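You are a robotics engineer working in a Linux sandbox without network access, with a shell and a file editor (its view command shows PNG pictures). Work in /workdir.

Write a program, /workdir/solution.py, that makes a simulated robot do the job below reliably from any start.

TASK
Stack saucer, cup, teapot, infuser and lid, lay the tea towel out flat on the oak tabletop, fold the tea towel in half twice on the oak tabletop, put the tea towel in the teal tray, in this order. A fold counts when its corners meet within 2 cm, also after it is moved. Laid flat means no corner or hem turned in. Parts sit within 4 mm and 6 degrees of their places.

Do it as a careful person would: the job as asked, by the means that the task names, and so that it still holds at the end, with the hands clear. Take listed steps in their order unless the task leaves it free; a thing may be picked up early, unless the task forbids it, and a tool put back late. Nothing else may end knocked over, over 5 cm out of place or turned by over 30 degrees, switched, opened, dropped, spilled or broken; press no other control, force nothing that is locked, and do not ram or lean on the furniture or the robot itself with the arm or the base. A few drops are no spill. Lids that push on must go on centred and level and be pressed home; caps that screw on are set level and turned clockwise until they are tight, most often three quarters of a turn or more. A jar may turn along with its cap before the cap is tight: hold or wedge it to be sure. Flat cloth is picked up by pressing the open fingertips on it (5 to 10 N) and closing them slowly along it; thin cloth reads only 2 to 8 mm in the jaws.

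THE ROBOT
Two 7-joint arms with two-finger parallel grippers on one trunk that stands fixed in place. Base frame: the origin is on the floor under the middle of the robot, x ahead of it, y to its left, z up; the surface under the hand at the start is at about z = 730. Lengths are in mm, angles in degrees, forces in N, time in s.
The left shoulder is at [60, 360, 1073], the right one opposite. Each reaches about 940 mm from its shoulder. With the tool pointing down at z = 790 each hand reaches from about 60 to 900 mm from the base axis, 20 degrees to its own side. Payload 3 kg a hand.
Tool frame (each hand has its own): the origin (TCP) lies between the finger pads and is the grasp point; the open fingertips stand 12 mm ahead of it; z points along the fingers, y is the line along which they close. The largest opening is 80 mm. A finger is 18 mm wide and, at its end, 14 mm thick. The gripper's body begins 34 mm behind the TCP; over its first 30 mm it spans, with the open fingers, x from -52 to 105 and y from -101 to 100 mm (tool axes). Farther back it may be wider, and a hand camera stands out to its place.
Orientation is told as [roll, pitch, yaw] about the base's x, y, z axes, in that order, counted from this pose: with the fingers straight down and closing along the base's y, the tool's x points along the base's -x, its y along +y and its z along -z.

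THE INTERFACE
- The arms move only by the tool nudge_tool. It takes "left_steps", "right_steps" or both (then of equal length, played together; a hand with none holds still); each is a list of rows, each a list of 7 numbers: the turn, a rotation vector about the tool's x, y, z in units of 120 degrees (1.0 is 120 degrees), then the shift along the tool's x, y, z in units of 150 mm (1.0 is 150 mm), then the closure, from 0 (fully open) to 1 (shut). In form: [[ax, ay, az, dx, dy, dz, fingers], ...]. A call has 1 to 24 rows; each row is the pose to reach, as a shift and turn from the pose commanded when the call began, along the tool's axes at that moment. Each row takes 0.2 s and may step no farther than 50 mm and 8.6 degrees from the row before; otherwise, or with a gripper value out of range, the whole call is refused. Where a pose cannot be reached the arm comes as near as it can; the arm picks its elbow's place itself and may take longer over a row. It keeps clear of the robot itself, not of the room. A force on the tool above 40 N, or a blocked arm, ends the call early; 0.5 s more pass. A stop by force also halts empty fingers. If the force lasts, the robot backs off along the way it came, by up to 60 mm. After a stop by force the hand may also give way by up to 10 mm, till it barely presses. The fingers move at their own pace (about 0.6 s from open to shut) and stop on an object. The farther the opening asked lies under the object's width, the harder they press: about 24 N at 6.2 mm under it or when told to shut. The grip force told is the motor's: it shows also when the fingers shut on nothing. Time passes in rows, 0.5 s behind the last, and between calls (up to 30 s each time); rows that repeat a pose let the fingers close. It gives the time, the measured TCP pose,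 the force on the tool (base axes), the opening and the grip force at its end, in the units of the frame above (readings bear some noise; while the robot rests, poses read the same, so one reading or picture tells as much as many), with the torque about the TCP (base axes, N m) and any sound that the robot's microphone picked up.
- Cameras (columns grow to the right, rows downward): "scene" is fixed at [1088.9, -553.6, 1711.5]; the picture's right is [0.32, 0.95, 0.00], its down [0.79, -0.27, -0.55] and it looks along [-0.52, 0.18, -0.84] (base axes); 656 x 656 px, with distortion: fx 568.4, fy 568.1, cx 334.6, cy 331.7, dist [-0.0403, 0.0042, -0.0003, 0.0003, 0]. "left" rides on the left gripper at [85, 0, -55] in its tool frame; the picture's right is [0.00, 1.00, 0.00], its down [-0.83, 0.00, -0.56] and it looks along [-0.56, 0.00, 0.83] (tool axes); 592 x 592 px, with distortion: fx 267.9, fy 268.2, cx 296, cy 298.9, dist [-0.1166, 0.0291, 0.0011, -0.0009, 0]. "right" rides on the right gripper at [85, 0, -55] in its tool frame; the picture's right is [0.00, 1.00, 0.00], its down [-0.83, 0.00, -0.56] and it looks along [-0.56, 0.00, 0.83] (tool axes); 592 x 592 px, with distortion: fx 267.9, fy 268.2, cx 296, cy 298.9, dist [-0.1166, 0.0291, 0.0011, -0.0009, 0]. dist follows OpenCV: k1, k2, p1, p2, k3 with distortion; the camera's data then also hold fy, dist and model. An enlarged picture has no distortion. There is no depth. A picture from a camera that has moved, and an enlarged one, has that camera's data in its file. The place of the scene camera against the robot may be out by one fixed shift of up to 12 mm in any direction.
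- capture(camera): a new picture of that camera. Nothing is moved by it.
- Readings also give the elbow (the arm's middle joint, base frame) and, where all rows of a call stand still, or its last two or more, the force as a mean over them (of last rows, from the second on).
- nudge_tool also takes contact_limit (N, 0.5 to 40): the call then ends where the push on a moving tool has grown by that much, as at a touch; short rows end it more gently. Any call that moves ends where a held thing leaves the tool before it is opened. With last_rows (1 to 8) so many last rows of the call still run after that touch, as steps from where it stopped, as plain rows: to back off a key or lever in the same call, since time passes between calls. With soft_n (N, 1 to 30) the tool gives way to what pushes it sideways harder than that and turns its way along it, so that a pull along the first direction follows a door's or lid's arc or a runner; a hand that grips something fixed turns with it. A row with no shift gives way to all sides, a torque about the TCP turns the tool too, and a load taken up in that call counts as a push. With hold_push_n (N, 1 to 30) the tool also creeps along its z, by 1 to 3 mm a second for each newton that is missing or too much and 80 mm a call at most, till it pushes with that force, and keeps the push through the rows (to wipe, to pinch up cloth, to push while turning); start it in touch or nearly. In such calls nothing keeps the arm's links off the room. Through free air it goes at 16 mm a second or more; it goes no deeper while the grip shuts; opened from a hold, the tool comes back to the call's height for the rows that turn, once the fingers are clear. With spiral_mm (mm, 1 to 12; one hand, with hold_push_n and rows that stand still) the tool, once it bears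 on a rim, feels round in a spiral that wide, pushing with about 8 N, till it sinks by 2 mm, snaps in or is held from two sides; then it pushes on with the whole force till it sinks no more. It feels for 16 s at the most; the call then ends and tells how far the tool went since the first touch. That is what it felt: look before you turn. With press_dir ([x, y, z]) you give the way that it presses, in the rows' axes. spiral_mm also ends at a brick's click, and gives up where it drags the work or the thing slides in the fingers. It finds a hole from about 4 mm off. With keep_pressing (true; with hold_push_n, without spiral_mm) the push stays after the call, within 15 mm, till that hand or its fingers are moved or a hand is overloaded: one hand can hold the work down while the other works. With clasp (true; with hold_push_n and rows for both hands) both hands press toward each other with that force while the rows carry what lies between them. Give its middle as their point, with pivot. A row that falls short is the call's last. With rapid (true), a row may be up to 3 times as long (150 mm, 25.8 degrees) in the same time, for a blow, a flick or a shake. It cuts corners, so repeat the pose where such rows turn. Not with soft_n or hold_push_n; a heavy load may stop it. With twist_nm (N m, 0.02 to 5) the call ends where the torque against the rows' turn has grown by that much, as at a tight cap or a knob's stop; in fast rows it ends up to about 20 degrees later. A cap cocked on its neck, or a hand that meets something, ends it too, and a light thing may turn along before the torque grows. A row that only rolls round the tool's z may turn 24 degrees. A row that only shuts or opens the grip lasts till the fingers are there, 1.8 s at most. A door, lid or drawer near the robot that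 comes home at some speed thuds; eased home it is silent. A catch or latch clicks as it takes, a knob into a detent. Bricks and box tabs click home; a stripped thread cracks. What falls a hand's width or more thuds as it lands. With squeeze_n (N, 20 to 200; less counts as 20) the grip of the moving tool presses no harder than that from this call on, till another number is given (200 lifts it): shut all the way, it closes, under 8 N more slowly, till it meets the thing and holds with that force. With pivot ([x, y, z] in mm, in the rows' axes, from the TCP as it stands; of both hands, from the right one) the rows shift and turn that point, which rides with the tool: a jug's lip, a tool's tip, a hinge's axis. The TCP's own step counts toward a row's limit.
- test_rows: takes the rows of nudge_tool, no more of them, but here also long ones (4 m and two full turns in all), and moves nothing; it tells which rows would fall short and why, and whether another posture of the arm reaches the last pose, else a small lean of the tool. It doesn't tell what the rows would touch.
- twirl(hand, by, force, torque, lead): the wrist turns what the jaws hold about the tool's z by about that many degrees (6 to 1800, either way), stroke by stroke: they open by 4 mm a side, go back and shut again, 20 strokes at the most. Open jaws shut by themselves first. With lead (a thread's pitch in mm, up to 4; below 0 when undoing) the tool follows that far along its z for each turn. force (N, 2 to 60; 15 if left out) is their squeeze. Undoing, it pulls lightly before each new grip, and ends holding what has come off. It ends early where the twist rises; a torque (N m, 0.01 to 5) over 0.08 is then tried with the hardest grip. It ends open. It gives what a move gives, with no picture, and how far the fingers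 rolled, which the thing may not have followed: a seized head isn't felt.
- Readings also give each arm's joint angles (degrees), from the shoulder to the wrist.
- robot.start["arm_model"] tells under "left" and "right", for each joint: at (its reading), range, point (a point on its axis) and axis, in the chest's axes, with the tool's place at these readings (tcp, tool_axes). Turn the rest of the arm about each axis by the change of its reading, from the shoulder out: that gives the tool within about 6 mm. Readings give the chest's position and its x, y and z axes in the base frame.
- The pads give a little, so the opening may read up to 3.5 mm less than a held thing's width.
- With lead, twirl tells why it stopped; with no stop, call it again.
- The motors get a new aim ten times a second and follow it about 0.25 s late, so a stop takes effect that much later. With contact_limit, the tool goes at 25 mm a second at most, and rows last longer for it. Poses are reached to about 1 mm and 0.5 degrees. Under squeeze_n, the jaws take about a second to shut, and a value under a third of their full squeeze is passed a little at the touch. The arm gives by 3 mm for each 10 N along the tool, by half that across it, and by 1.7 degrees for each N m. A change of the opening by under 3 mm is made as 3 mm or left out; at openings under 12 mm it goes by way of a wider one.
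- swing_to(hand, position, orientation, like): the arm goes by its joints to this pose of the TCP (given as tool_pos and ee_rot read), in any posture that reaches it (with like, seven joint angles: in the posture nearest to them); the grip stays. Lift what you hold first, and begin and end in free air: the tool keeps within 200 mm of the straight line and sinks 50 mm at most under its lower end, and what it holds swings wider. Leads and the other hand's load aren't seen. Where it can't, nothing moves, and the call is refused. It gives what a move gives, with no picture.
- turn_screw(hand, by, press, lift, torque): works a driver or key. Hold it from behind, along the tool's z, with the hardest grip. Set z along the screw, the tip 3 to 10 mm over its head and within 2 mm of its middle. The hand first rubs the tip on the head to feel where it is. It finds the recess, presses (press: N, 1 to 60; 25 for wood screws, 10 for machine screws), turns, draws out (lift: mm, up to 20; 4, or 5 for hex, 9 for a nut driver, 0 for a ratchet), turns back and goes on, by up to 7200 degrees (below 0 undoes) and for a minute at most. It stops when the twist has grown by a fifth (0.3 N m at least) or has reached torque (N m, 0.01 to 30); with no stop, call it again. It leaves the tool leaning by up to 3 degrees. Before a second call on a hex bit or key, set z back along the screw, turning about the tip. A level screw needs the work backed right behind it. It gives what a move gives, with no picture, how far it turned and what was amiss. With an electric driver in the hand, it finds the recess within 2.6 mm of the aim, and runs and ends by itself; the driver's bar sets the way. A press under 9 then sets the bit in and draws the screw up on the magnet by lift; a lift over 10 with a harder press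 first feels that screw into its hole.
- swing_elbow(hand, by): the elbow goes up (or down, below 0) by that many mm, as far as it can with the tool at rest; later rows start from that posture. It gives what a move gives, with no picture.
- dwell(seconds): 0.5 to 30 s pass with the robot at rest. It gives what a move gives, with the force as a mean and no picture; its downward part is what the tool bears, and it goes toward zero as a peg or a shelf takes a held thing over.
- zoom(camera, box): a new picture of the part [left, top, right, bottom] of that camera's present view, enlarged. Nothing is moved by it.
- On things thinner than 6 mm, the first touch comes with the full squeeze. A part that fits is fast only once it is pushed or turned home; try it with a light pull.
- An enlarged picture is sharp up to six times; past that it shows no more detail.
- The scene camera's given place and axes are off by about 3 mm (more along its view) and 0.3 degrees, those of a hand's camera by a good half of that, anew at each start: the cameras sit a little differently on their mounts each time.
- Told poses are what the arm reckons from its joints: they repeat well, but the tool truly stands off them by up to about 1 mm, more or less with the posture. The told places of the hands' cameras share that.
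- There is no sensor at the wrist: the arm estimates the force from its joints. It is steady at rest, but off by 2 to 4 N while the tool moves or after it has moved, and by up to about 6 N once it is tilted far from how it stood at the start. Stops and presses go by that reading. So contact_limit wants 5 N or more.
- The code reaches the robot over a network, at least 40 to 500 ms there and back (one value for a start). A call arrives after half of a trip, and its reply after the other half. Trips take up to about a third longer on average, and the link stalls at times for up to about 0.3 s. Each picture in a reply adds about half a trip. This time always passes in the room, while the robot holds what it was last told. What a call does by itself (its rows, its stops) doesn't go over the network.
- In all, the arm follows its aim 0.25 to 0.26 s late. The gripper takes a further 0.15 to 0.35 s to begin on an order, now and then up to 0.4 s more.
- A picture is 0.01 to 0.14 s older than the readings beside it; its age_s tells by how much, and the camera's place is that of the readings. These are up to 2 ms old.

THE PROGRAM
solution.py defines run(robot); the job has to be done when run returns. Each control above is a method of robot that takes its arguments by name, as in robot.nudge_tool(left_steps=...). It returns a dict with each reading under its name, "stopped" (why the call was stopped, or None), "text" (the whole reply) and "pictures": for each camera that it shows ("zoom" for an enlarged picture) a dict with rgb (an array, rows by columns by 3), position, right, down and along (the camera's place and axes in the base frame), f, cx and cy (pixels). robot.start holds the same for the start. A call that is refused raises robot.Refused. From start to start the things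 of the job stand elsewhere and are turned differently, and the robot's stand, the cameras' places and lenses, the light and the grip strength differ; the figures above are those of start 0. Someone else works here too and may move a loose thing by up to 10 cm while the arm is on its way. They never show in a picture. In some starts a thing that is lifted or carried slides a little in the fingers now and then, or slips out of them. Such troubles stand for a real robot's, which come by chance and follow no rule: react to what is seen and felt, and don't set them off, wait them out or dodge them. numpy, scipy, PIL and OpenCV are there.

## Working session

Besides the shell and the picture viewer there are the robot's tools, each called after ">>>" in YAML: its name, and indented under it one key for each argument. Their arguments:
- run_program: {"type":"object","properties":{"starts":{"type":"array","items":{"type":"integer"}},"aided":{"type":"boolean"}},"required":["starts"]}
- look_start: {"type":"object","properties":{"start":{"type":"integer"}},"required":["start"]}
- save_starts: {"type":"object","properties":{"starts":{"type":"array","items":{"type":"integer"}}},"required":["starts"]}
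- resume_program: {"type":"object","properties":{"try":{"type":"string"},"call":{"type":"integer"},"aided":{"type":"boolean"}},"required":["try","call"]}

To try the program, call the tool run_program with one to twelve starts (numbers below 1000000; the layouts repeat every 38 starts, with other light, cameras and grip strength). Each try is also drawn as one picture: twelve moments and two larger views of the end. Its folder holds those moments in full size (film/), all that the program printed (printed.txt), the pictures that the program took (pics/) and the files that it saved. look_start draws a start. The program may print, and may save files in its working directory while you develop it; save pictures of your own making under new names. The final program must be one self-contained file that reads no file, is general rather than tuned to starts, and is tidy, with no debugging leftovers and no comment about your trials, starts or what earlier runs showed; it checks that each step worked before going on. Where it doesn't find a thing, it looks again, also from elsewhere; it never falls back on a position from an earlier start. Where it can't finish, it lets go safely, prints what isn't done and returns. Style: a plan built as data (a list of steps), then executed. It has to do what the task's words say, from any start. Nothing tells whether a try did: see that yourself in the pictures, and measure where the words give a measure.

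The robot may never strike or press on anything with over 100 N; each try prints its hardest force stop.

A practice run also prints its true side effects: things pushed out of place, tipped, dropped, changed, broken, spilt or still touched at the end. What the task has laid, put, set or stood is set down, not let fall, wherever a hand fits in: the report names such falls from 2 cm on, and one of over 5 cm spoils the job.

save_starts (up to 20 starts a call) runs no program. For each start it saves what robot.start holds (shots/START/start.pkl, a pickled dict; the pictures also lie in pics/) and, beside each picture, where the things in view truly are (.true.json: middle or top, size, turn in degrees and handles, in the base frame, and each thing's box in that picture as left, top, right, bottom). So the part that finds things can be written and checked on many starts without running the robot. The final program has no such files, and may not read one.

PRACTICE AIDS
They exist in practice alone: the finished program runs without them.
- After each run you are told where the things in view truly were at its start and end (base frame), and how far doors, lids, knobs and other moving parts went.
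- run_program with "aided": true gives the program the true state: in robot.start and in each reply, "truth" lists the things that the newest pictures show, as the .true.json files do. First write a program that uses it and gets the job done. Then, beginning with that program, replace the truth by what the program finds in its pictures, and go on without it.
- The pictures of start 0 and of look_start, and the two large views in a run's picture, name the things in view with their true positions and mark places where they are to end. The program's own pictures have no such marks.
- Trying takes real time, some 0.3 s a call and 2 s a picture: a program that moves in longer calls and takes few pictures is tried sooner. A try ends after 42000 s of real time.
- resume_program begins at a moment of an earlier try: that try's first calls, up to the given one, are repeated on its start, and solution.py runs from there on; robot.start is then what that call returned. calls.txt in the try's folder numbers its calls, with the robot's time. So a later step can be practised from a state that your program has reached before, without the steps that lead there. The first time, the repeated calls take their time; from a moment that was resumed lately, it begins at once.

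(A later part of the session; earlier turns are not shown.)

```bash
cd /workdir; cat dev/core.py dev/job.py
```

```text
import re
import time
from contextlib import suppress
from dataclasses import dataclass, replace
from functools import partial
from itertools import combinations, product

import cv2
import numpy as np
from scipy import ndimage, optimize
from scipy.spatial.transform import Rotation

HANDS = ("left", "right")
TABLE_Z = 730.0
UP = np.array([0.0, 0.0, 1.0])
TOOL_DOWN = np.diag([-1.0, 1.0, -1.0])
SHOULDER = {"left": np.array([60.0, 360.0, 1073.0]), "right": np.array([60.0, -360.0, 1073.0])}
CAMERA_AT = np.array([85.0, 0.0, -55.0])
CAMERA_AXES = np.array([[0.0, 1.0, 0.0], [-0.8281, 0.0, -0.5606], [-0.5606, 0.0, 0.8281]])
TIP = 12.0
OPEN = 80.0
HAND_BODY = np.array([(x, y, z) for x in (-35, 35) for y in (-101, -50, 0, 50, 101) for z in (-34, -100)]
                     + [(x, y, z) for x in (-52, 70, 105) for y in (-22, 22) for z in (-34, -85)]
                     + [(55 * np.cos(a), 55 * np.sin(a), z) for a in np.arange(8) * np.pi / 4 for z in (-140, -210)])
BALLS = np.array([50.0, 50.0, 42.0, 55.0, 62.0, 65.0, 60.0, 60.0, 65.0, 70.0, 105.0])
WRIST, ELBOW = 5, 8
LEANS = np.array(sorted(np.arange(-36.0, 66.0, 4.0), key=abs))
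EASY_POSTURE = [-30.0, -42.0, -20.0, 148.0, -14.0, 70.0, 12.0]
IMPOSSIBLE = 1e4


# ---------------------------------------------------------------- geometry

def norm(v):
    return np.linalg.norm(v, axis=-1)


def unit(v):
    v = np.asarray(v, float)
    return v / np.maximum(norm(v), 1e-9)[..., None]


def wrap(angle, period=360.0):
    return (angle + period / 2) % period - period / 2


def heading(v):
    return np.degrees(np.arctan2(v[..., 1], v[..., 0]))


def bearing(angle):
    angle = np.radians(angle)
    return np.stack([np.cos(angle), np.sin(angle), 0.0 * angle], -1)


def lacking(value, wanted, scale=10.0):
    """A cost that grows as a value falls short of what is wanted."""
    return (np.maximum(wanted - value, 0.0) / scale) ** 2


def ramp(x, low, high):
    return np.clip((x - low) / (high - low), 0.0, 1.0)


def at_height(p, z):
    return np.asarray(p, float) * [1.0, 1.0, 0.0] + UP * z


def turn(axis, angle):
    x, y, z = unit(axis)
    cross = np.array([[0.0, -z, y], [z, 0.0, -x], [-y, x, 0.0]])
    return np.eye(3) + np.sin(np.radians(angle)) * cross + (1 - np.cos(np.radians(angle))) * cross @ cross


def tipped(axis):
    """The shortest turn that takes the vertical to this axis."""
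    return turn((-axis[1], axis[0], 0.0), np.degrees(np.arccos(np.clip(axis[2], -1, 1))))


def angle_between(a, b):
    return float(np.degrees(Rotation.from_matrix(a.T @ b).magnitude()))


def tool_axes(yaw, lean=0.0, toward=None):
    """Fingers down at this yaw, then leant so that they point toward the given heading."""
    toward = yaw if toward is None else toward
    return turn(bearing(toward - 90), lean) @ turn(UP, yaw) @ TOOL_DOWN


def yaw_of(axes):
    """The yaw that tool_axes was given for these axes."""
    return heading(tipped(-axes[:, 2]).T @ axes[:, 1]) - 90.0


def other(hand):
    return "left" if hand == "right" else "right"


def azimuth(hand, p):
    return heading(p - SHOULDER[hand])


def wrist_roll(hand, p, yaw):
    """How far the last joint stands from the middle of its range at this yaw (it ends at 164)."""
    return wrap(yaw - azimuth(hand, p) - (45.0 if hand == "right" else -45.0))


def wrist_centre(hand, p, pointing):
    """Where the arm's wrist is when the fingers point this way at p."""
    forearm = unit(bearing(azimuth(hand, p - 207.0 * pointing)) - 0.3 * UP)
    return p - 207.0 * pointing - 88.0 * unit(forearm - pointing * np.sum(forearm * pointing, -1, keepdims=True))


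def spare_reach(hand, p, pointing=-UP):
    """How far the arm is from being fully stretched or fully bent."""
    distance = norm(wrist_centre(hand, p, pointing) - SHOULDER[hand])
    return np.minimum(distance - 228.0, 712.0 - distance)


def strain(hand, p, axes):
    """A cost that grows as a pose nears the limits of the arm and is huge beyond them."""
    spare = (spare_reach(hand, p, axes[:, 2]) / 40.0, (160.0 - abs(wrist_roll(hand, p, yaw_of(axes)))) / 30.0)
    return sum(30.0 * lacking(x, 1.0, 1.0) + (x < 0) * IMPOSSIBLE for x in spare)


def pointing_for_reach(hand, p, aside=0.0):
    """The way the tool points at p with the least lean along the arm, and whether it reaches at all."""
    p, leans = p[..., None, :], np.radians(LEANS)[:, None]
    pointings = unit(bearing(azimuth(hand, p)) * np.sin(leans) - UP * np.cos(leans) + (aside * np.ones(3))[..., None, :])
    spare = np.minimum(spare_reach(hand, p, pointings), 10.0)
    return np.take_along_axis(pointings, np.argmax(spare, -1)[..., None, None], -2)[..., 0, :], spare.max(-1) > 5.0


def leant_for_reach(hand, p, yaw, aside=0.0):
    return tipped(-pointing_for_reach(hand, p, aside)[0]) @ tool_axes(yaw)


def tool_sides(pointing, yaw):
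    """The ways from a tool's axis to its camera and along which it closes."""
    across = unit(np.cross(bearing(yaw), pointing))
    return np.cross(across, pointing), across


def arm_balls(hand, p, pointing, yaw):
    """The middles of balls, with the radii BALLS, that cover the arm from the gripper to the shoulder.

    The wrist's housing stands out to the arm's left.
    """
    shoulder, wrist = SHOULDER[hand], wrist_centre(hand, p, pointing)
    outward, distance = unit(wrist - shoulder), np.clip(norm(wrist - shoulder), 100.0, 718.0)[..., None]
    along = (326.0 ** 2 - 393.0 ** 2 + distance ** 2) / (2 * distance)
    elbow = shoulder + outward * along + unit(UP - outward * outward[..., 2:]) * np.sqrt(326.0 ** 2 - along ** 2)
    body, (camera, across) = p - 66.0 * pointing, tool_sides(pointing, yaw)
    forearm = np.linspace(wrist + 25.0 * unit(np.cross(UP, outward)), elbow, 4)
    return np.stack(np.broadcast_arrays(body - 62.0 * across, body + 62.0 * across, body + 70.0 * camera, p - 130.0 * pointing,
                                        p - 207.0 * pointing, *forearm, (elbow + shoulder) / 2, shoulder), -2)


def wrist_bend(hand, balls):
    """How far the tool is bent down from the forearm's axis. Bent up, the wrist may flip over on its way back."""
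    outward = bearing(azimuth(hand, balls[..., 3, :]))
    forearm, tool = (np.degrees(np.arctan2(np.sum(v * outward, -1), -v[..., 2]))
                     for v in (balls[..., WRIST, :] - balls[..., ELBOW, :], balls[..., 3, :] - balls[..., 4, :]))
    return forearm - tool - 12.0


def chatter_cost(hand, p, pointing=-UP):
    """With its wrist close to the shoulder, an arm is folded up and chatters as it presses."""
    distance = norm((p - 207.0 * pointing - SHOULDER[hand])[..., :2])
    return 60.0 * ramp(485.0 - distance, 0.0, 40.0) + lacking(distance, 450.0, 6.0) + (distance < 375.0) * IMPOSSIBLE


def posed_balls(hand, p, axes):
    return arm_balls(hand, p, axes[:, 2], yaw_of(axes))


def arm_gap(first, second):
    """How far the balls of two arms stay apart; a single point stands for a shoulder."""
    radii = BALLS[:, None] + BALLS[-second.shape[-2]:]
    return (norm(first[..., :, None, :] - second[..., None, :, :]) - radii).min((-1, -2))


def crowding(first, second):
    """A cost that grows as the two arms near each other."""
    gap = arm_gap(first, second)
    return lacking(gap, 100.0, 12.0) + lacking(gap, 40.0, 3.0) + (gap < 5.0) * IMPOSSIBLE


def column_cost(balls):
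    """A cost that grows as a hand nears the columns that the arms stand on."""
    hand = balls[..., :5, :]
    room = np.min([norm((hand - top)[..., :2]) - BALLS[:5] for top in SHOULDER.values()], 0)
    return lacking(np.maximum(room, hand[..., 2] - 1050.0).min(-1), 125.0, 3.0)


def hand_points(p, axes, gap):
    """Points on the outside of the fingers, the gripper, its camera and the wrist."""
    fingers = [(x, side * (gap / 2 + y), z) for x in (-9, 9) for side in (-1, 1)
               for y, z in ((0, TIP), (14, TIP), (22, -15))]
    return p + np.vstack([fingers, HAND_BODY]) @ axes.T


# ---------------------------------------------------------------- cameras

class View:
    """A picture with its camera model. A hand's camera is given the opening of its fingers.

    tones holds redness, yellowness and brightness, all logarithmic so that shade changes only the last.
    """

    def __init__(self, picture, gap=None):
        self.rgb = np.asarray(picture["rgb"])
        self.origin = np.asarray(picture["position"], float)
        self.axes = np.array([picture["right"], picture["down"], picture["along"]], float)
        self.focal = np.array([picture["f"], picture.get("fy") or picture["f"]], float)
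        self.centre = np.array([picture["cx"], picture["cy"]], float)
        dist = picture.get("dist")
        self.dist = np.zeros(5) if dist is None else np.asarray(dist, float)
        self.gap = gap
        r, g, b = np.moveaxis(np.log(cv2.GaussianBlur(self.rgb.astype(np.float32), (0, 0), 0.7) + 4.0), -1, 0)
        self.tones = np.stack([r - g, g - b, (r + g + b) / 3], -1)

    def distort(self, xy):
        k1, k2, p1, p2, k3 = self.dist
        x, y = xy[..., 0], xy[..., 1]
        r2 = np.minimum(x * x + y * y, 6.0)
        k = 1 + r2 * (k1 + r2 * (k2 + r2 * k3))
        return np.stack([x * k + 2 * p1 * x * y + p2 * (r2 + 2 * x * x),
                         y * k + p1 * (r2 + 2 * y * y) + 2 * p2 * x * y], -1)

    def slopes(self, points):
        local = (np.asarray(points, float) - self.origin) @ self.axes.T
        return local[..., :2] / np.maximum(local[..., 2:], 1e-3)

    def project(self, points):
        return self.distort(self.slopes(points)) * self.focal + self.centre

    def sample(self, image, points):
        """The image's values at these points, and which of them lie in the picture clear of the hand."""
        xy = self.slopes(points)
        pixels = self.distort(xy) * self.focal + self.centre
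        seen = np.all((pixels >= 1) & (pixels <= np.array(self.rgb.shape[1::-1]) - 2), -1)
        if self.gap is not None:
            across, down = np.abs(xy[..., 0]), xy[..., 1]
            beside = across * (100.0 - 45.0 * np.clip(down - 0.3, 0, 1)) - self.gap / 2
            seen &= (down < 0.2) | ((down < 0.72) & ((beside < -3.0) | (beside > 22.0 + 45.0 * (down - 0.2))))
        flat = np.clip(pixels, -9, 9999).reshape(-1, 2).astype(np.float32)
        padded = np.resize(flat, (len(flat) // 1024 + 1, 1024, 2))
        values = cv2.remap(image, padded, None, cv2.INTER_LINEAR, borderMode=cv2.BORDER_REPLICATE)
        return values.reshape(-1, *image.shape[2:])[:len(flat)].reshape(seen.shape + image.shape[2:]), seen


# ---------------------------------------------------------------- motion

class Rig:
    """The robot, driven by absolute poses in the base frame."""

    def __init__(self, robot):
        self.robot = robot
        self.reading = robot.start
        self.aim = {hand: self.pose(hand) for hand in HANDS}
        self.gap = {hand: self.width(hand) if self.width(hand) > 10 else 0.0 for hand in HANDS}
        self.cast = {}

    def call(self, control, **arguments):
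        reply = getattr(self.robot, control)(**arguments)
        if "left_tool_pos" in reply:
            self.reading = reply
        return reply

    def pose(self, hand):
        rotation = Rotation.from_euler("xyz", self.reading[hand + "_ee_rot"], degrees=True)
        return np.array(self.reading[hand + "_tool_pos"], float), rotation.as_matrix() @ TOOL_DOWN

    def width(self, hand):
        return float(self.reading[hand + "_width"])

    def force(self, hand):
        return np.array(self.reading.get(hand + "_mean force", self.reading[hand + "_wrist_force"]), float)

    def view(self, camera, picture):
        view = View(picture, self.width(camera) if camera in HANDS else None)
        view.tones -= self.cast.get(camera, 0.0)
        return view

    def capture(self, camera):
        return self.view(camera, self.call("capture", camera=camera)["pictures"][camera])

    def zoom(self, hand, point, radius):
        """An enlarged picture of the hand's camera that shows so many mm round a point."""
        p, axes = self.pose(hand)
        lens = View(self.robot.start["pictures"][hand])
        local = CAMERA_AXES @ (axes.T @ (point - p) - CAMERA_AT)
        half = float(np.clip(lens.focal[0] * radius * norm(local) / local[2] ** 2, 50, 290))
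        middle = np.clip(lens.distort(local[:2] / local[2]) * lens.focal + lens.centre, half, lens.rgb.shape[0] - half)
        box = [int(x) for x in (*(middle - half), *(middle + half))]
        return self.view(hand, self.call("zoom", camera=hand, box=box)["pictures"]["zoom"])

    def samples(self, legs, step, swing):
        """Cuts legs ({hand: (position, axes, gap)}, None = as before) into rows that the arms may take."""
        hands = [hand for hand in HANDS if any(hand in leg for leg in legs)]
        now = {hand: (*self.aim[hand], self.gap[hand]) for hand in hands}
        rows = []
        for leg in legs:
            goal = {}
            for hand in hands:
                wanted = tuple(leg.get(hand, ())) + (None,) * 3
                goal[hand] = tuple(old if new is None else new for old, new in zip(now[hand], wanted))
            count = leg.get("rows", 1)
            for hand in hands:
                count = max(count, norm(goal[hand][0] - now[hand][0]) / step,
                            angle_between(now[hand][1], goal[hand][1]) / swing)
            count = int(np.ceil(count - 0.01))
            for share in np.arange(1, count + 1) / max(count, 1):
                row = {}
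                for hand in hands:
                    (p, axes, gap), (q, goal_axes, goal_gap) = now[hand], goal[hand]
                    spin = Rotation.from_matrix(axes.T @ goal_axes).as_rotvec()
                    row[hand] = (p + (q - p) * share, axes @ Rotation.from_rotvec(spin * share).as_matrix(),
                                 gap + (goal_gap - gap) * share)
                rows.append(row)
            now = goal
        return rows

    def steps(self, hand, rows):
        """A hand's rows as the robot takes them, with turns that go on past half a round."""
        (origin, base), spin, steps = self.aim[hand], np.zeros(3), []
        for p, axes, gap in (row[hand] for row in rows):
            short = Rotation.from_matrix(base.T @ axes).as_rotvec(degrees=True)
            spin = min(short, short - 360.0 * unit(short), key=lambda option: norm(option - spin))
            closure = np.clip(round(1 - gap / OPEN, 6), 0, 1)
            steps.append([float(v) for v in (*spin / 120.0, *base.T @ (p - origin) / 150.0, closure)])
        return steps

    def near(self, row, slack):
        """Whether the hands stand within so many mm of a row's poses, and a third as many degrees."""
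        return all(norm(self.pose(hand)[0] - p) < slack and angle_between(self.pose(hand)[1], axes) < slack / 3.0
                   for hand, (p, axes, _) in row.items())

    def play(self, legs, step=48.0, swing=8.4, persist=0, slack=15.0, **options):
        """Runs the legs and tells whether the hands got to their end.

        A call ends early where soft cloth shifts in the fingers as if it were lost, or where a row falls a little
< truncated lines 344-360 >
...eturn True

    def shortfall(self, legs):
        """How badly the arms would miss these legs: the mm by which one row falls short, thrice unless it is the last."""
        gaps = [arm_gap(*(posed_balls(hand, *row.get(hand, self.aim[hand])[:2]) for hand in HANDS))
                for row in [{}] + self.samples(legs, 60.0, 30.0)]
        if min(gaps) < min(-5.0, gaps[0] - 3.0):
            return np.inf
        rows = self.samples(legs, 1500.0, 200.0)[:24]
        reply = self.call("test_rows", **{hand + "_steps": self.steps(hand, rows) for hand in rows[0]})
        misses = [re.match(r"row (\d+) .*?short by ([\d.]+)", str(reply[key])) for key in reply if "would fall short" in key]
        return sum((float(miss[2]) + 1.0) * (1 if int(miss[1]) == len(rows) else 3) if miss else np.inf for miss in misses)

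    def can(self, legs):
        return self.shortfall(legs) == 0

    def swing(self, hand, p, axes, posture):
        """Goes by the joints to a pose in free air, in the posture nearest to the given one, if there is a way."""
        orientation = Rotation.from_matrix(axes @ TOOL_DOWN).as_euler("xyz", degrees=True)
        try:
            self.call("swing_to", hand=hand, position=p.tolist(), orientation=orientation.tolist(), like=posture)
        except self.robot.Refused:
            return
        self.aim[hand] = self.pose(hand)

    def twisted(self, hand):
        """Whether the upper arm has turned about itself, or would as it passes the vertical, and so wound up the shoulder."""
        _, forward, roll = self.reading[hand + "_joint angles"][:3]
        return abs(roll) > 60.0 or (forward < 0.0 and abs(roll - EASY_POSTURE[2]) > 20.0)

    def unflip(self, hand):
        """Turns a wrist back that has flipped over, rising as it does so."""
        joints, (p, axes) = list(self.reading[hand + "_joint angles"]), self.aim[hand]
        if abs(joints[4]) > 110.0 and joints[5] < 0.0:
            joints[4:6], p = (0.0, 60.0), at_height(p, max(p[2], TABLE_Z + 330.0))
            self.swing(hand, p, leant_for_reach(hand, p, yaw_of(axes)), joints)

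    def raise_elbows(self, *hands):
        """Brings elbows that have drifted sideways back up, where the plans expect them."""
        for hand in hands:
            if norm(self.reading[hand + "_elbow"] - posed_balls(hand, *self.aim[hand])[ELBOW]) > 45.0:
                self.call("swing_elbow", hand=hand, by=120.0)

    def settle(self, *hands):
        """Lets the hands come to rest and counts further steps from where they truly are."""
        self.play([{hand: () for hand in hands}])
        for hand in hands:
            self.aim[hand] = self.pose(hand)

    def route(self, hand, start, goal, gap=None, parts=4):
        """Poses from start to goal that keep off the shoulder and turn the wrist the way its joint allows."""
        ends = [(norm(p[:2] - SHOULDER[hand][:2]), azimuth(hand, p), p[2], wrist_roll(hand, p, yaw_of(axes)),
                 *axes[:, 2]) for p, axes in (start, goal)]
        poses = []
        for radius, angle, z, roll, *pointing in np.linspace(*np.array(ends), parts + 1)[1:-1]:
            p = at_height(SHOULDER[hand] + bearing(angle) * radius, z)
            yaw = roll - wrist_roll(hand, p, 0.0)
            axes = tipped(-unit(pointing)) @ tool_axes(yaw)
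            poses.append((p, axes if spare_reach(hand, p, axes[:, 2]) > 4.0 else leant_for_reach(hand, p, yaw), gap))
        return poses + [(*goal, gap)]

    def move(self, hand, *poses, **options):
        return self.play([{hand: pose} for pose in poses], **options)


# ---------------------------------------------------------------- the workplace

RANKS = np.array([0, 1, 2, 3, 5, 7, 10, 15, 22, 32, 50, 80, 120, 200])


class Failed(Exception):
    """A step did not come out as it should."""


class Stuck(Failed):
    """The arms find no way to go on from where they are."""


class Lost(Failed):
    """A thing is nowhere on the table, so trying again is of no use."""


class Job:
    """The robot together with what it has found out about the table."""

    def __init__(self, robot):
        self.rig = Rig(robot)
        self.table = self.tray = self.tea_tray = None
        self.placings, self.homes, self.under = {}, {}, {}
        self.towel = self.outline = self.crease = None
        self.cornered, self.rounds, self.respread, self.winding = set(), 0, 0, 0.0
        self.failures = []

    def holds(self, hand):
        return self.rig.gap[hand] < 13.0 and self.rig.width(hand) > 0.6

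    def free_hands(self):
        return [hand for hand in HANDS if not self.holds(hand)]

    def posts(self, skip=()):
        """What stands on the table, as upright cylinders: x, y, radius, top."""
        posts = [(0.0, 0.0, 0.0, 0.0)]
        for part, placing in self.placings.items():
            if part not in skip:
                posts.append((*placing.foot[:2], part.radius, placing.foot[2] + part.height))
                posts += [(*(placing.foot + bearing(placing.handle) * r)[:2], 8.0, placing.foot[2] + h + 6.0)
                          for r, h in part.limbs]
        for frame, half, height in ((self.tray, TRAY_HALF, TRAY_RIM), (self.tea_tray, TEA_TRAY_HALF, TEA_TRAY_RIM)):
            if frame:
                rim = frame.grid(*half, half[0] / 8)
                posts += [(*p[:2], 6.0, TABLE_Z + height) for p in (*rim[0], *rim[-1], *rim[:, 0], *rim[:, -1])]
        return np.array(posts)

    def clearance(self, p, axes, gap, posts):
        """How far the hand stays from the posts, from the table and from whatever lies beyond its far edge."""
        points = hand_points(p, axes, gap)
        beside = norm(points[:, None, :2] - posts[:, :2]) - posts[:, 2]
        room = min(np.maximum(beside, points[:, None, 2] - posts[:, 3]).min(),
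                   points[-len(HAND_BODY):, 2].min() - TABLE_Z)
        return min(room, TABLE_HALF[0] - self.table.local(points)[:, 0].max()) if self.table else room

    def pose_cost(self, hand, p, axes, gap, posts):
        """The arm's strain in a pose plus a cost for coming near anything, the other arm included if it is busy."""
        cost = strain(hand, p, axes)
        if cost < IMPOSSIBLE:
            room = self.clearance(p, axes, gap, posts)
            cost += 10.0 * lacking(room, 25.0) + (room < 4.0) * IMPOSSIBLE
            arm = posed_balls(other(hand), *self.rig.aim[other(hand)])
            balls = posed_balls(hand, p, axes)
            cost += crowding(balls, arm if self.holds(other(hand)) else arm[-1:]) + column_cost(balls)
        return cost

    def turn_cost(self, hand, p, axes):
        """A small cost for the turn of the wrist that the way to a pose takes."""
        here, now = self.rig.aim[hand]
        return abs(wrist_roll(hand, p, yaw_of(axes)) - wrist_roll(hand, here, yaw_of(now))) / 30.0

    def way(self, hand, p, axes, gap):
        """The poses of the lowest way to a pose that passes over everything."""
        here, now = self.rig.aim[hand]
        posts = self.posts()
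        for floor in np.arange(TABLE_Z + 60.0, TABLE_Z + 330.0, 40.0):
            start, goal = ((at_height(q, max(q[2], floor)), r) for q, r in ((here, now), (p, axes)))
            poses = self.rig.route(hand, start, goal, gap, 8)
            if all(self.clearance(q, r, OPEN, posts) > 25.0 for q, r, _ in poses):
                break
        return [start, *self.rig.route(hand, start, goal, gap), (p, axes)]

    def legs_to(self, goals):
        """The legs that take empty hands to poses, given as {hand: (position, axes, gap)}."""
        ways = {hand: self.way(hand, *goal) for hand, goal in goals.items()}
        return [dict(zip(ways, poses), rows=0) for poses in zip(*ways.values())] + [{hand: () for hand in goals}]

    def go(self, goals):
        if not self.rig.play(self.legs_to(goals), persist=2):
            raise Stuck("the way of the " + " and the ".join(goals) + " hand was barred")

    def go_to_best(self, options):
        """Takes a hand to the cheapest option (cost, hand, position, axes) that a dry run finds a way to."""
        options = sorted((option for option in options if option[0] < IMPOSSIBLE), key=lambda option: option[0])
        for rank in RANKS[RANKS < len(options)]:
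            _, hand, p, axes = options[rank]
            self.park(other(hand))
            if self.rig.can(self.legs_to({hand: (p, axes, OPEN)})):
                self.go({hand: (p, axes, OPEN)})
                return hand
        raise Failed("no hand gets to where it could look from")

    def park(self, *hands):
        """Takes those of these hands that are free out of the way, and brings an elbow back that has drifted."""
        goals = {}
        for hand in self.free_hands():
            self.rig.unflip(hand)
        for hand in hands:
            angle = 50.0 if hand == "left" else -50.0
            p = at_height(SHOULDER[hand] + bearing(angle) * 350.0, 1090.0)
            if not self.holds(hand) and norm(self.rig.aim[hand][0] - p) > 20.0:
                goals[hand] = (p, tool_axes(angle), OPEN)
        for _ in range(3):
            if not goals or self.rig.can(self.legs_to(goals)):
                break
            self.rig.raise_elbows(*HANDS)
            for hand in self.free_hands():
                self.back_away(hand)
        if goals:
            self.rig.play(self.legs_to(goals), persist=3)
        for hand, (p, axes, _) in goals.items():
            if norm(self.rig.aim[hand][0] - p) > 200.0:
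                raise Stuck("the way of the %s hand was barred" % hand)
            if norm(self.rig.aim[hand][0] - p) > 5.0 or self.rig.twisted(hand):
                self.rig.swing(hand, p, axes, EASY_POSTURE)

    def back_away(self, hand):
        """Moves a hand a little, the way that takes its arm farthest from the other one."""
        rig, posts, options = self.rig, self.posts(), []
        (p, axes), arm = rig.aim[hand], posed_balls(other(hand), *self.rig.aim[other(hand)])
        room = min(self.clearance(p, axes, rig.gap[hand], posts) - 1.0, 20.0)
        for angle, far, up in product(np.arange(0.0, 360.0, 30.0), (70.0, 130.0), (0.0, 60.0, 140.0)):
            q = p + bearing(angle) * far + UP * up
            pose = (q, axes if far < 100.0 else leant_for_reach(hand, q, yaw_of(axes)))
            rows = [row[hand] for row in rig.samples([{hand: pose}], 30.0, 15.0)]
            if all(self.clearance(*row, posts) > room for row in rows):
                options.append((strain(hand, *pose) - np.mean([arm_gap(posed_balls(hand, *row[:2]), arm) for row in rows]), pose))
        options.sort(key=lambda option: option[0])
        for rank in RANKS[RANKS < len(options)]:
            if rig.can([{hand: options[rank][1]}]):
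                rig.move(hand, options[rank][1])
                return

    def look(self, target, distance):
        """A picture of a point from above, by the hand that gets there best."""
        posts, options = self.posts(), []
        for hand, yaw, lean in product(self.free_hands(), np.arange(0.0, 360.0, 20.0), (-17.0, -8.0, 0.0, 10.0, 20.0, 30.0)):
            axes = tool_axes(yaw, lean)
            p = target - axes @ (unit((-0.3, 0.0, 1.0)) * distance + CAMERA_AT)
            cost = self.pose_cost(hand, p, axes, OPEN, posts) + self.turn_cost(hand, p, axes) + (lean + 17.0) / 2
            options.append((cost + norm(p - self.rig.aim[hand][0]) / 60.0, hand, p, axes))
        return self.capture(self.go_to_best(options))

    def hover(self, target, distance, hands=HANDS, last=None):
        """Takes a hand over a point, so that its wrist can turn half round there, to about the yaw last."""
        posts, options = self.posts(), []
        for hand, yaw, lean in product(hands, np.arange(0.0, 360.0, 15.0), (0.0, -12.0, 12.0, -24.0, 24.0)):
            pair = [tool_axes(yaw + half_turn, lean, azimuth(hand, target)) for half_turn in (180.0, 0.0)]
            p = target - pair[0][:, 2] * distance
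            cost = sum(self.pose_cost(hand, p, axes, OPEN, posts) for axes in pair) + abs(lean)
            cost += self.turn_cost(hand, p, pair[0]) + (0.0 if last is None else abs(wrap(yaw - last)) / 10.0)
            options.append((cost + norm(p - self.rig.aim[hand][0]) / 60.0, hand, p, pair[0]))
        return self.go_to_best(options)

    def turn_half_round(self, hand):
        """Two looks half a turn apart cancel how the camera sits on its mount."""
        p, axes = self.rig.aim[hand]
        roll = np.copysign(90.0, wrist_roll(hand, p, yaw_of(axes)))
        self.rig.move(hand, (p, axes @ turn(UP, roll)), (p, axes @ turn(UP, 2 * roll)), (), swing=20.0)

    def capture(self, camera):
        """A picture in white light; a camera's first one of the tabletop tells its colour cast."""
        view = self.rig.capture(camera)
        if self.table and camera not in self.rig.cast:
            cast = colour_cast(view, self.table)
            if cast is not None:
                self.rig.cast[camera] = cast
                view.tones -= cast
        return view


def see_tray(job):
    """Finds the teal tray again, since it may have been moved."""
    views = []
    for place in (job.tray.centre, job.table.at(-60.0, -220.0), job.table.at(60.0, -240.0)):
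        views.append(job.look(place, 400.0))
        tray = find_tray(views, job.table, tealness, TRAY_HALF, TRAY_RIM)
        if tray:
            note('tray seen', tray, job.tray)
            job.tray = tray
            return
    raise Failed("the teal tray was not found")


def survey(job):
    """Finds the table, the trays and the tea things."""
    rig = job.rig
    views = [rig.view(camera, picture) for camera, picture in rig.robot.start["pictures"].items()]
    job.table = job.table or find_table(views)
    if job.table is None:
        job.park(*HANDS)
        views += [rig.capture("scene")] + [job.look(np.array([520.0, y, TABLE_Z]), 420.0) for y in (-250.0, 250.0)]
        job.table = find_table(views)
    if job.table is None:
        raise Failed("the table was not found")
    views = [job.look(job.table.at(-60.0, v), 400.0) for v in (-220.0, 240.0)]
    job.table = find_table(views + [rig.view("scene", rig.robot.start["pictures"]["scene"])]) or job.table
    for u, v in ((40.0, 280.0), (-60.0, 0.0), (-150.0, 300.0), (60.0, -240.0)):
        views.append(job.look(job.table.at(u, v), 370.0))
        job.tray = find_tray(views, job.table, tealness, TRAY_HALF, TRAY_RIM)
        job.tea_tray = find_tray(views, job.table, brownness, TEA_TRAY_HALF, TEA_TRAY_RIM)
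        job.placings = search_parts(views, PARTS, job.table)
        if job.tray and job.tea_tray and len(job.placings) == len(PARTS):
            break
    else:
        raise Failed("a tray or one of the tea things was not found")
    for part in (CUP, TEAPOT):
        job.placings[part].handle = handle_heading(views, part, job.placings[part])
    job.capture("scene")
    job.towel = job.table.at(-60.0, 0.0)
```

```bash
cd /workdir; cat dev/main.py dev/hooks.py dev/dbg.py dev/dev_main.py dev/r.py
```

```text
# ---------------------------------------------------------------- the plan

@dataclass
class Step:
    """What is to be done, by which action, how often it may be tried, and how many steps to go back if it fails."""
    what: str
    action: object
    tries: int
    back: int = 0


PLAN = [
    Step("find the table and the things on it", survey, 2),
    Step("stand the cup on the saucer", partial(stack, part=CUP, base=SAUCER), 4),
    Step("stand the teapot on the cup", partial(stack, part=TEAPOT, base=CUP), 4),
    Step("put the infuser in the teapot", partial(stack, part=INFUSER, base=TEAPOT), 4),
    Step("put the lid on the infuser", partial(stack, part=LID, base=INFUSER), 4),
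    Step("find where the teal tray leaves room", see_tray, 1),
    Step("lay the tea towel out flat", lay_flat, 16),
    Step("fold the tea towel in half", fold_across, 5, back=1),
    Step("fold the tea towel in half again", fold_again, 4, back=2),
    Step("put the tea towel in the teal tray", put_away, 3, back=3),
]


def leave(job):
    """Sets down whatever the hands still hold and takes them clear."""
    for action in (set_down_cloth, lambda job: job.park("left"), lambda job: job.park("right")):
        try:
            action(job)
        except (Failed, job.rig.robot.Refused) as failure:
            print("While leaving:", failure)


def run(robot):
    job, index, tries = Job(robot), 0, [0] * len(PLAN)
    begin(job)
    while index < len(PLAN) and tries[index] < PLAN[index].tries and go_on(job, PLAN[index]):
        step = PLAN[index]
        tries[index] += 1
        try:
            step.action(job)
            index = again(job, index + 1, tries)
        except Exception as failure:
            note('FAILED', step.what, failure, job.rig.reading['time_s']); crash(failure)
            job.failures.append(failure)
            if isinstance(failure, Lost):
                break
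            index -= step.back
    leave(job)
    for step in PLAN[index:]:
        print("Not done:", step.what)

WALL = time.time()
CAP = [46, 58]
CYCLE = [0]
LOOP = True
def begin(job): JOB.append(job); vary()
def go_on(job, step):
    note('STEP', step.what, job.rig.reading['time_s'], int(time.time() - WALL))
    return time.time() - WALL < CAP[step.action is not lay_flat] * 60
def study(job): pass
def jaw(job, hand):
    if 'Mock' not in str(type(job.rig.robot)):
        p, axes = job.rig.pose(hand); job.rig.zoom(hand, p + axes[:, 2] * 4.0 + axes[:, 0] * 10.0, 34.0); note('JAW', NCALL[0])
def crash(failure):
    if not isinstance(failure, Failed):
        import traceback; log(traceback.format_exc())
SHALLOW = Grip(9.0, 50.0, 18.0, 3.1, (3.1,))
def pinch_shallow(job, poses):
    if not pinch(job, poses, SHALLOW): raise Failed('thin')
def vary():
    global FIRST_FOLD
    b = (START + CYCLE[0]) % 3 == 0
    FIRST_FOLD = replace(FIRST_FOLD, pinching=pinch_shallow if b else pinch_single, path=fold_path(194.0 if b else 185.0, 55.0))
    note('VARIANT', 'PS'[b])
def again(job, index, tries):
    if index == len(PLAN) and LOOP and START >= 0:
        note('DONE', job.rig.reading['time_s']); CYCLE[0] += 1; vary(); tries[:] = [0] * len(PLAN)
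        return 6
    return index


# ---- development only
import os, pickle, re, sys
START = int(re.search(r'start(\d+)', os.getcwd()).group(1)) if re.search(r'start(\d+)', os.getcwd()) else -1
LOG = open('log.txt', 'a', buffering=1) if START >= 0 else sys.stdout
TRUTH = {}
JOB = []
NCALL = [0]
def log(*a): print(*a, file=LOG)
def r1(v): return np.round(np.asarray(v, float), 1).tolist()
STD = ('time_s', 'left_', 'right_', 'chest', 'left joints', 'right joints')
_call = Rig.call
def _logged(self, control, **kw):
    t = time.time()
    if not TRUTH:
        for th in self.robot.start.get('truth') or []: TRUTH[th['name']] = th
    rep = _call(self, control, **kw); NCALL[0] += 1
    for th in rep.get('truth') or []: TRUTH[th['name']] = th
    s = '#%d %s' % (NCALL[0], control)
    if control in ('nudge_tool', 'swing_to', 'dwell'):
        for h in HANDS:
            if h+'_steps' in kw or kw.get('hand') == h:
                s += ' %s[%d] %s %s F%s w%.1f/%.0f' % (h[0].upper(), len(kw.get(h+'_steps', [])), rep[h+'_tool_pos'], rep[h+'_ee_rot'], rep.get(h+'_mean force', rep[h+'_wrist_force']), rep[h+'_width'], rep[h+'_finger_force'])
                if len(kw.get(h+'_steps', [])) > 6 or control == 'swing_to': s += ' q' + str(np.round(rep[h+'_joint angles']).astype(int).tolist()).replace(' ', '')
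        s += ' t=%s' % rep['time_s']
    else: s += ' %s' % kw.get('camera', '')
    if control == 'test_rows' and not any('would fall' in k for k in rep): return rep
    if control in ('capture', 'zoom'):
        pic = list(rep['pictures'].values())[0]
        os.makedirs('shots', exist_ok=True)
        cv2.imwrite('shots/%03d.png' % NCALL[0], np.asarray(pic['rgb'])[..., ::-1])
        pickle.dump(dict(pic={k: v for k, v in pic.items() if k != 'rgb'}, truth=dict(TRUTH), camera=kw['camera'], control=control,
                         cast=self.cast.get(kw['camera']), reading={k: v for k, v in self.reading.items() if k not in ('pictures', 'text', 'truth', 'arm_model')}), open('shots/%03d.pkl' % NCALL[0], 'wb'))
    extra = [l for l in rep.get('text', '').split('\n') if l and not l.startswith(STD)] if control not in ('capture', 'zoom') else []
    log(s, 'real=%.0f' % (time.time()-t), ('STOP ' + str(rep['stopped'])) if rep.get('stopped') else '', *[e for e in extra if e != rep.get('stopped')])
    return rep
Rig.call = _logged
def truth(rig, name):
    if not TRUTH:
        for th in rig.robot.start.get('truth') or []: TRUTH[th['name']] = th
    return TRUTH[name]
def corners(rig, say=True):
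    t = truth(rig, 'tea towel'); C = np.array(t['own_corners'])
    if say: log('   towel', C.astype(int).tolist(), t['lies_open'], t['top_z'], 'sides', [int(norm(C[i]-C[(i+1) % 4])) for i in range(4)])
    return C

NAMES = dict(saucer='blue-rimmed saucer', cup='wide teacup', teapot='little teapot', infuser='tea infuser', lid='teapot lid')
def fmt(a):
    if isinstance(a, Part):
        t = TRUTH.get(NAMES[a.name])
        if not t: return a.name
        c = np.array(t['centre'], float)-(14*bearing(t['yaw']) if a is CUP else 0)
        return '%s[true %s y%d t%d]' % (a.name, r1(c), t['yaw'], t['tilt'])
    if isinstance(a, Placing): return 'foot%s tilt%s h%.0f' % (r1(a.foot), r1(np.degrees(a.axis[:2])), a.handle)
    if isinstance(a, Frame): return 'frame%s %.1f' % (r1(a.centre[:2]), a.angle)
    if isinstance(a, View): return ''
    if isinstance(a, Outline): return 'outline(%.0f%% sure %.2f)' % (a.area/TOWEL.prod()*100, a.sure.mean())
    if isinstance(a, str) and a == 'towel':
        t = TRUTH.get('tea towel')
        if not t or not JOB or not JOB[0].table: return a
        return 'TRUE%s %s' % (str([np.round(JOB[0].table.local(c)).astype(int).tolist() for c in t['own_corners']]).replace(' ', ''), t['lies_open'])
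    if isinstance(a, str) and a == 'low' and 'tea towel' in TRUTH:
        C = np.array(TRUTH['tea towel']['own_corners']); i = np.argsort(C[:, 2]); return 'LOW%d%s next+%d' % (i[0], str(C[i[0]].astype(int).tolist()).replace(' ', ''), C[i[1], 2] - C[i[0], 2])
    if isinstance(a, str) and a == 'held' and 'tea towel' in TRUTH:
        C = np.array(TRUTH['tea towel']['own_corners']); rig = JOB[0].rig
        return ' '.join('%s:c%d@%d' % (h[0], np.argmin(norm(C - rig.pose(h)[0])), norm(C - rig.pose(h)[0]).min()) for h in HANDS) + ' sides' + str([int(norm(C[i] - C[(i + 1) % 4])) for i in range(4)]).replace(' ', '')
    if isinstance(a, (float, np.floating)): return '%.2f' % a
    if isinstance(a, np.ndarray): return str(r1(a))
    if isinstance(a, (tuple, list)): return '(' + ' '.join(fmt(x) for x in a) + ')'
    return str(a)
def note(*a): log('   >', *[fmt(x) for x in a])

_run = run
def run(robot):
    try: _run(robot)
    except Exception:
        import traceback; log(traceback.format_exc())

import json
PAR = dict(first=7, last=9)
def params():
    f = '/workdir/dev/queue.json'; q = json.load(open(f))
    if q: PAR.update(q[0]); json.dump(q[1:], open(f, 'w'))
    log('   > PAR', PAR)
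def run(robot):
    try:
        job = Job(robot); JOB.append(job); setup(job); rig = job.rig; params()
        robot.start['pictures'].update({h: rig.call('capture', camera=h)['pictures'][h] for h in (*HANDS, 'scene')})
        t = truth(rig, 'tea towel'); job.towel = at_height(np.array(t['centre'], float), TABLE_Z); C = np.array(t['own_corners'], float)
        if PAR['first'] == 8:
            v = unit(at_height(C[1] + C[2] - C[0] - C[3], 0.0)); u = np.cross(v, UP); job.crease = heading(u * np.sign(u @ (np.array(t['centre']) - C.mean(0))))
        exec(PAR.get('code', ''), globals(), dict(job=job))
        if PAR['first'] > 6: job.outline = see_towel(job, closely=True)
        for step in PLAN[PAR['first']:PAR['last'] + 1]:
            note('STEP', step.what, rig.reading['time_s']); step.action(job)
    except Exception:
        import traceback; log(traceback.format_exc())
```

```bash
cd /workdir; sed -n 340,364p dev/core.py; cat dev/poses.py | head -30; cat dev/queue.json; cat /tmp/full.py; cat /tmp/jaw.py
```

```text
    def play(self, legs, step=48.0, swing=8.4, persist=0, slack=15.0, **options):
        """Runs the legs and tells whether the hands got to their end.

        A call ends early where soft cloth shifts in the fingers as if it were lost, or where a row falls a little
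        short; persist goes on so many times.
        """
        rows = self.samples(legs, step, swing)
        while rows:
            part, rows = rows[:21], rows[21:]
            reply = self.call("nudge_tool", **{hand + "_steps": self.steps(hand, part) for hand in part[0]}, **options)
            lost = re.search(r"row (\d+).*left the tool", reply["stopped"] or "")
            short = re.search(r"as far as the arm can: row (\d+)", reply["text"])
            exact = self.near(part[-1], 15.0) and not (reply["stopped"] or short or "hold_push_n" in options)
            for hand, (p, axes, gap) in part[-1].items():
                self.aim[hand], self.gap[hand] = (p, axes) if exact else self.pose(hand), gap
            if reply["stopped"] or not self.near(part[-1], slack):
                done = min(int((lost or short or (0, 1))[1]), len(part))
                if not (persist and (lost or short and not reply["stopped"] and self.near(part[done - 1], 30.0))):
                    return False
                rows, persist = self.samples(part[done - bool(lost):] + rows, step, swing), persist - 1
        return True

    def shortfall(self, legs):
        """How badly the arms would miss these legs: the mm by which one row falls short, thrice unless it is the last."""
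        gaps = [arm_gap(*(posed_balls(hand, *row.get(hand, self.aim[hand])[:2]) for hand in HANDS))
POSES = {0: ([561.0, -400.0], 0.0, [493.0, -701.0], -2.0), 1: ([711.0, -50.0], 0.0, [643.0, -353.0], -1.0), 2: ([644.0, 78.0], 45.0, [783.0, -198.0], 47.0), 3: ([611.0, -50.0], 0.0, [537.0, -345.0], -3.0), 4: ([611.0, -400.0], 0.0, [490.0, -695.0], -5.0), 5: ([611.0, -400.0], 0.0, [543.0, -700.0], 1.0), 6: ([611.0, -50.0], 0.0, [524.0, -345.0], 5.0), 7: ([661.0, 0.0], 0.0, [622.0, -304.0], -3.0), 8: ([561.0, -400.0], 0.0, [475.0, -712.0], 0.0), 9: ([680.0, 43.0], 45.0, [825.0, -234.0], 46.0), 10: ([644.0, 149.0], 45.0, [824.0, -87.0], 46.0), 11: ([711.0, -50.0], 0.0, [607.0, -350.0], 1.0), 12: ([680.0, 114.0], 45.0, [817.0, -166.0], 43.0), 13: ([680.0, 43.0], 45.0, [823.0, -226.0], 47.0), 14: ([680.0, 43.0], 45.0, [812.0, -248.0], 42.0), 15: ([611.0, -50.0], 0.0, [533.0, -353.0], -3.0), 16: ([611.0, -50.0], 0.0, [519.0, -351.0], 0.0), 17: ([661.0, 0.0], 0.0, [623.0, -301.0], -2.0), 18: ([680.0, 43.0], 45.0, [851.0, -217.0], 45.0), 19: ([611.0, -50.0], 0.0, [524.0, -347.0], -5.0), 20: ([680.0, 114.0], 45.0, [836.0, -144.0], 42.0), 21: ([611.0, -50.0], 0.0, [521.0, -358.0], -2.0), 22: ([680.0, 43.0], 45.0, [845.0, -197.0], 46.0), 23: ([680.0, 43.0], 45.0, [839.0, -238.0], 45.0), 24: ([680.0, 43.0], 45.0, [853.0, -209.0], 47.0), 25: ([611.0, -50.0], 0.0, [498.0, -354.0], -1.0), 26: ([511.0, -50.0], 0.0, [436.0, -351.0], 0.0), 27: ([511.0, -50.0], 0.0, [438.0, -351.0], 1.0), 28: ([661.0, 0.0], 0.0, [580.0, -306.0], -3.0), 29: ([644.0, 78.0], 45.0, [803.0, -178.0], 40.0), 30: ([680.0, 43.0], 45.0, [847.0, -207.0], 40.0), 31: ([680.0, 43.0], 45.0, [829.0, -221.0], 45.0), 32: ([511.0, -350.0], 0.0, [416.0, -652.0], 4.0), 33: ([661.0, 0.0], 0.0, [557.0, -295.0], -6.0), 34: ([644.0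, 78.0], 45.0, [787.0, -205.0], 49.0), 35: ([611.0, -50.0], 0.0, [560.0, -340.0], -3.0), 36: ([680.0, 43.0], 45.0, [845.0, -198.0], 46.0), 37: ([680.0, 43.0], 45.0, [828.0, -227.0], 40.0)}

def setup(job):
    c, a, b, ba = POSES[START % 38]; job.table = tb = Frame((*c, 0), a)
    job.tray = Frame((*b, 0), ba) if b else Frame(tb.at(-80, -300), a)
    job.tea_tray = Frame(tb.at(-71, 278), tb.angle); z = 4.
    for p in PARTS: job.placings[p] = Placing(tb.at(-176, 230, z), UP, tb.angle); z += p.seat
    job.placings[SAUCER] = Placing(tb.at(-176, 230, 4.), UP); job.towel = tb.at(-80, -20)
def true_outline(job):
    C = np.array(truth(job.rig, 'tea towel')['own_corners'], float); o = Outline.__new__(Outline)
    if np.cross(C[1] - C[0], C[2] - C[1])[2] < 0: C = C[::-1]
    o.rim = np.vstack([np.linspace(C[i], C[(i + 1) % 4], int(norm(C[i] - C[(i + 1) % 4]) / 2), endpoint=False) for i in range(4)]); o.middle = C.mean(0)
    return o
def miss(job, what, angle=None):
    C = np.array(truth(job.rig, 'tea towel')['own_corners'], float)
    if START >= 0 and 'scene' in job.rig.robot.start['pictures'] and 'Mock' not in str(type(job.rig.robot)):
        x, y = np.clip(View(job.rig.robot.start['pictures']['scene']).project(np.array(truth(job.rig, 'tea towel')['centre'], float)), 85, 570)
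        job.rig.call('zoom', camera='scene', box=[int(x - 80), int(y - 80), int(x + 80), int(y + 80)])
    if angle is None: angle = job.table.angle if job.crease is None else job.crease
    L = Frame(C.mean(0), angle).local(C); f = lambda v: str(np.round(v).astype(int).tolist()).replace(' ', '')
    D = [norm(C[i] - C[j]) for i, j in ((0, 3), (1, 2), (0, 1), (3, 2), (0, 2), (1, 3))]
    log('   > MISS', what, f(L), 'f1', f(D[:2]), 'max', int(max(D)), 'top', int(truth(job.rig, 'tea towel').get('top_z', 0) - 730), 'w', [job.rig.width(h) for h in HANDS if job.holds(h)], 't', job.rig.reading['time_s'])
[]
import sys,cv2,numpy as np
cols,size,run=int(sys.argv[1]),int(sys.argv[2]),sys.argv[3]; ims=[]
for n in sys.argv[4:]:
    im=cv2.resize(cv2.imread('/workdir/runs/%s/shots/%03d.png'%(run,int(n))),(size,size),interpolation=cv2.INTER_AREA); cv2.putText(im,n,(4,16),0,0.5,(0,0,255),1); ims.append(im)
ims+=[np.zeros_like(ims[0])]*(-len(ims)%cols)
cv2.imwrite('/workdir/view/a.png',np.vstack([np.hstack(ims[i:i+cols]) for i in range(0,len(ims),cols)]))
import sys,cv2,numpy as np,glob
ims=[]
for a in sys.argv[2:]:
    r,n=a.split(':'); f=glob.glob('/workdir/runs/%s*/shots/%03d.png'%(r,int(n)))[0]
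    im=cv2.imread(f)[215:500,116:476]; im=cv2.resize(im,None,fx=1.1,fy=1.1,interpolation=cv2.INTER_CUBIC); im=np.clip(255*(im/255.)**0.7,0,255).astype(np.uint8); cv2.putText(im,a,(4,16),0,0.5,(0,0,255),1); ims.append(im)
c=int(sys.argv[1]); ims+=[np.zeros_like(ims[0])]*(-len(ims)%c)
cv2.imwrite('/workdir/view/a.png',np.vstack([np.hstack(ims[i:i+c]) for i in range(0,len(ims),c)]))
```

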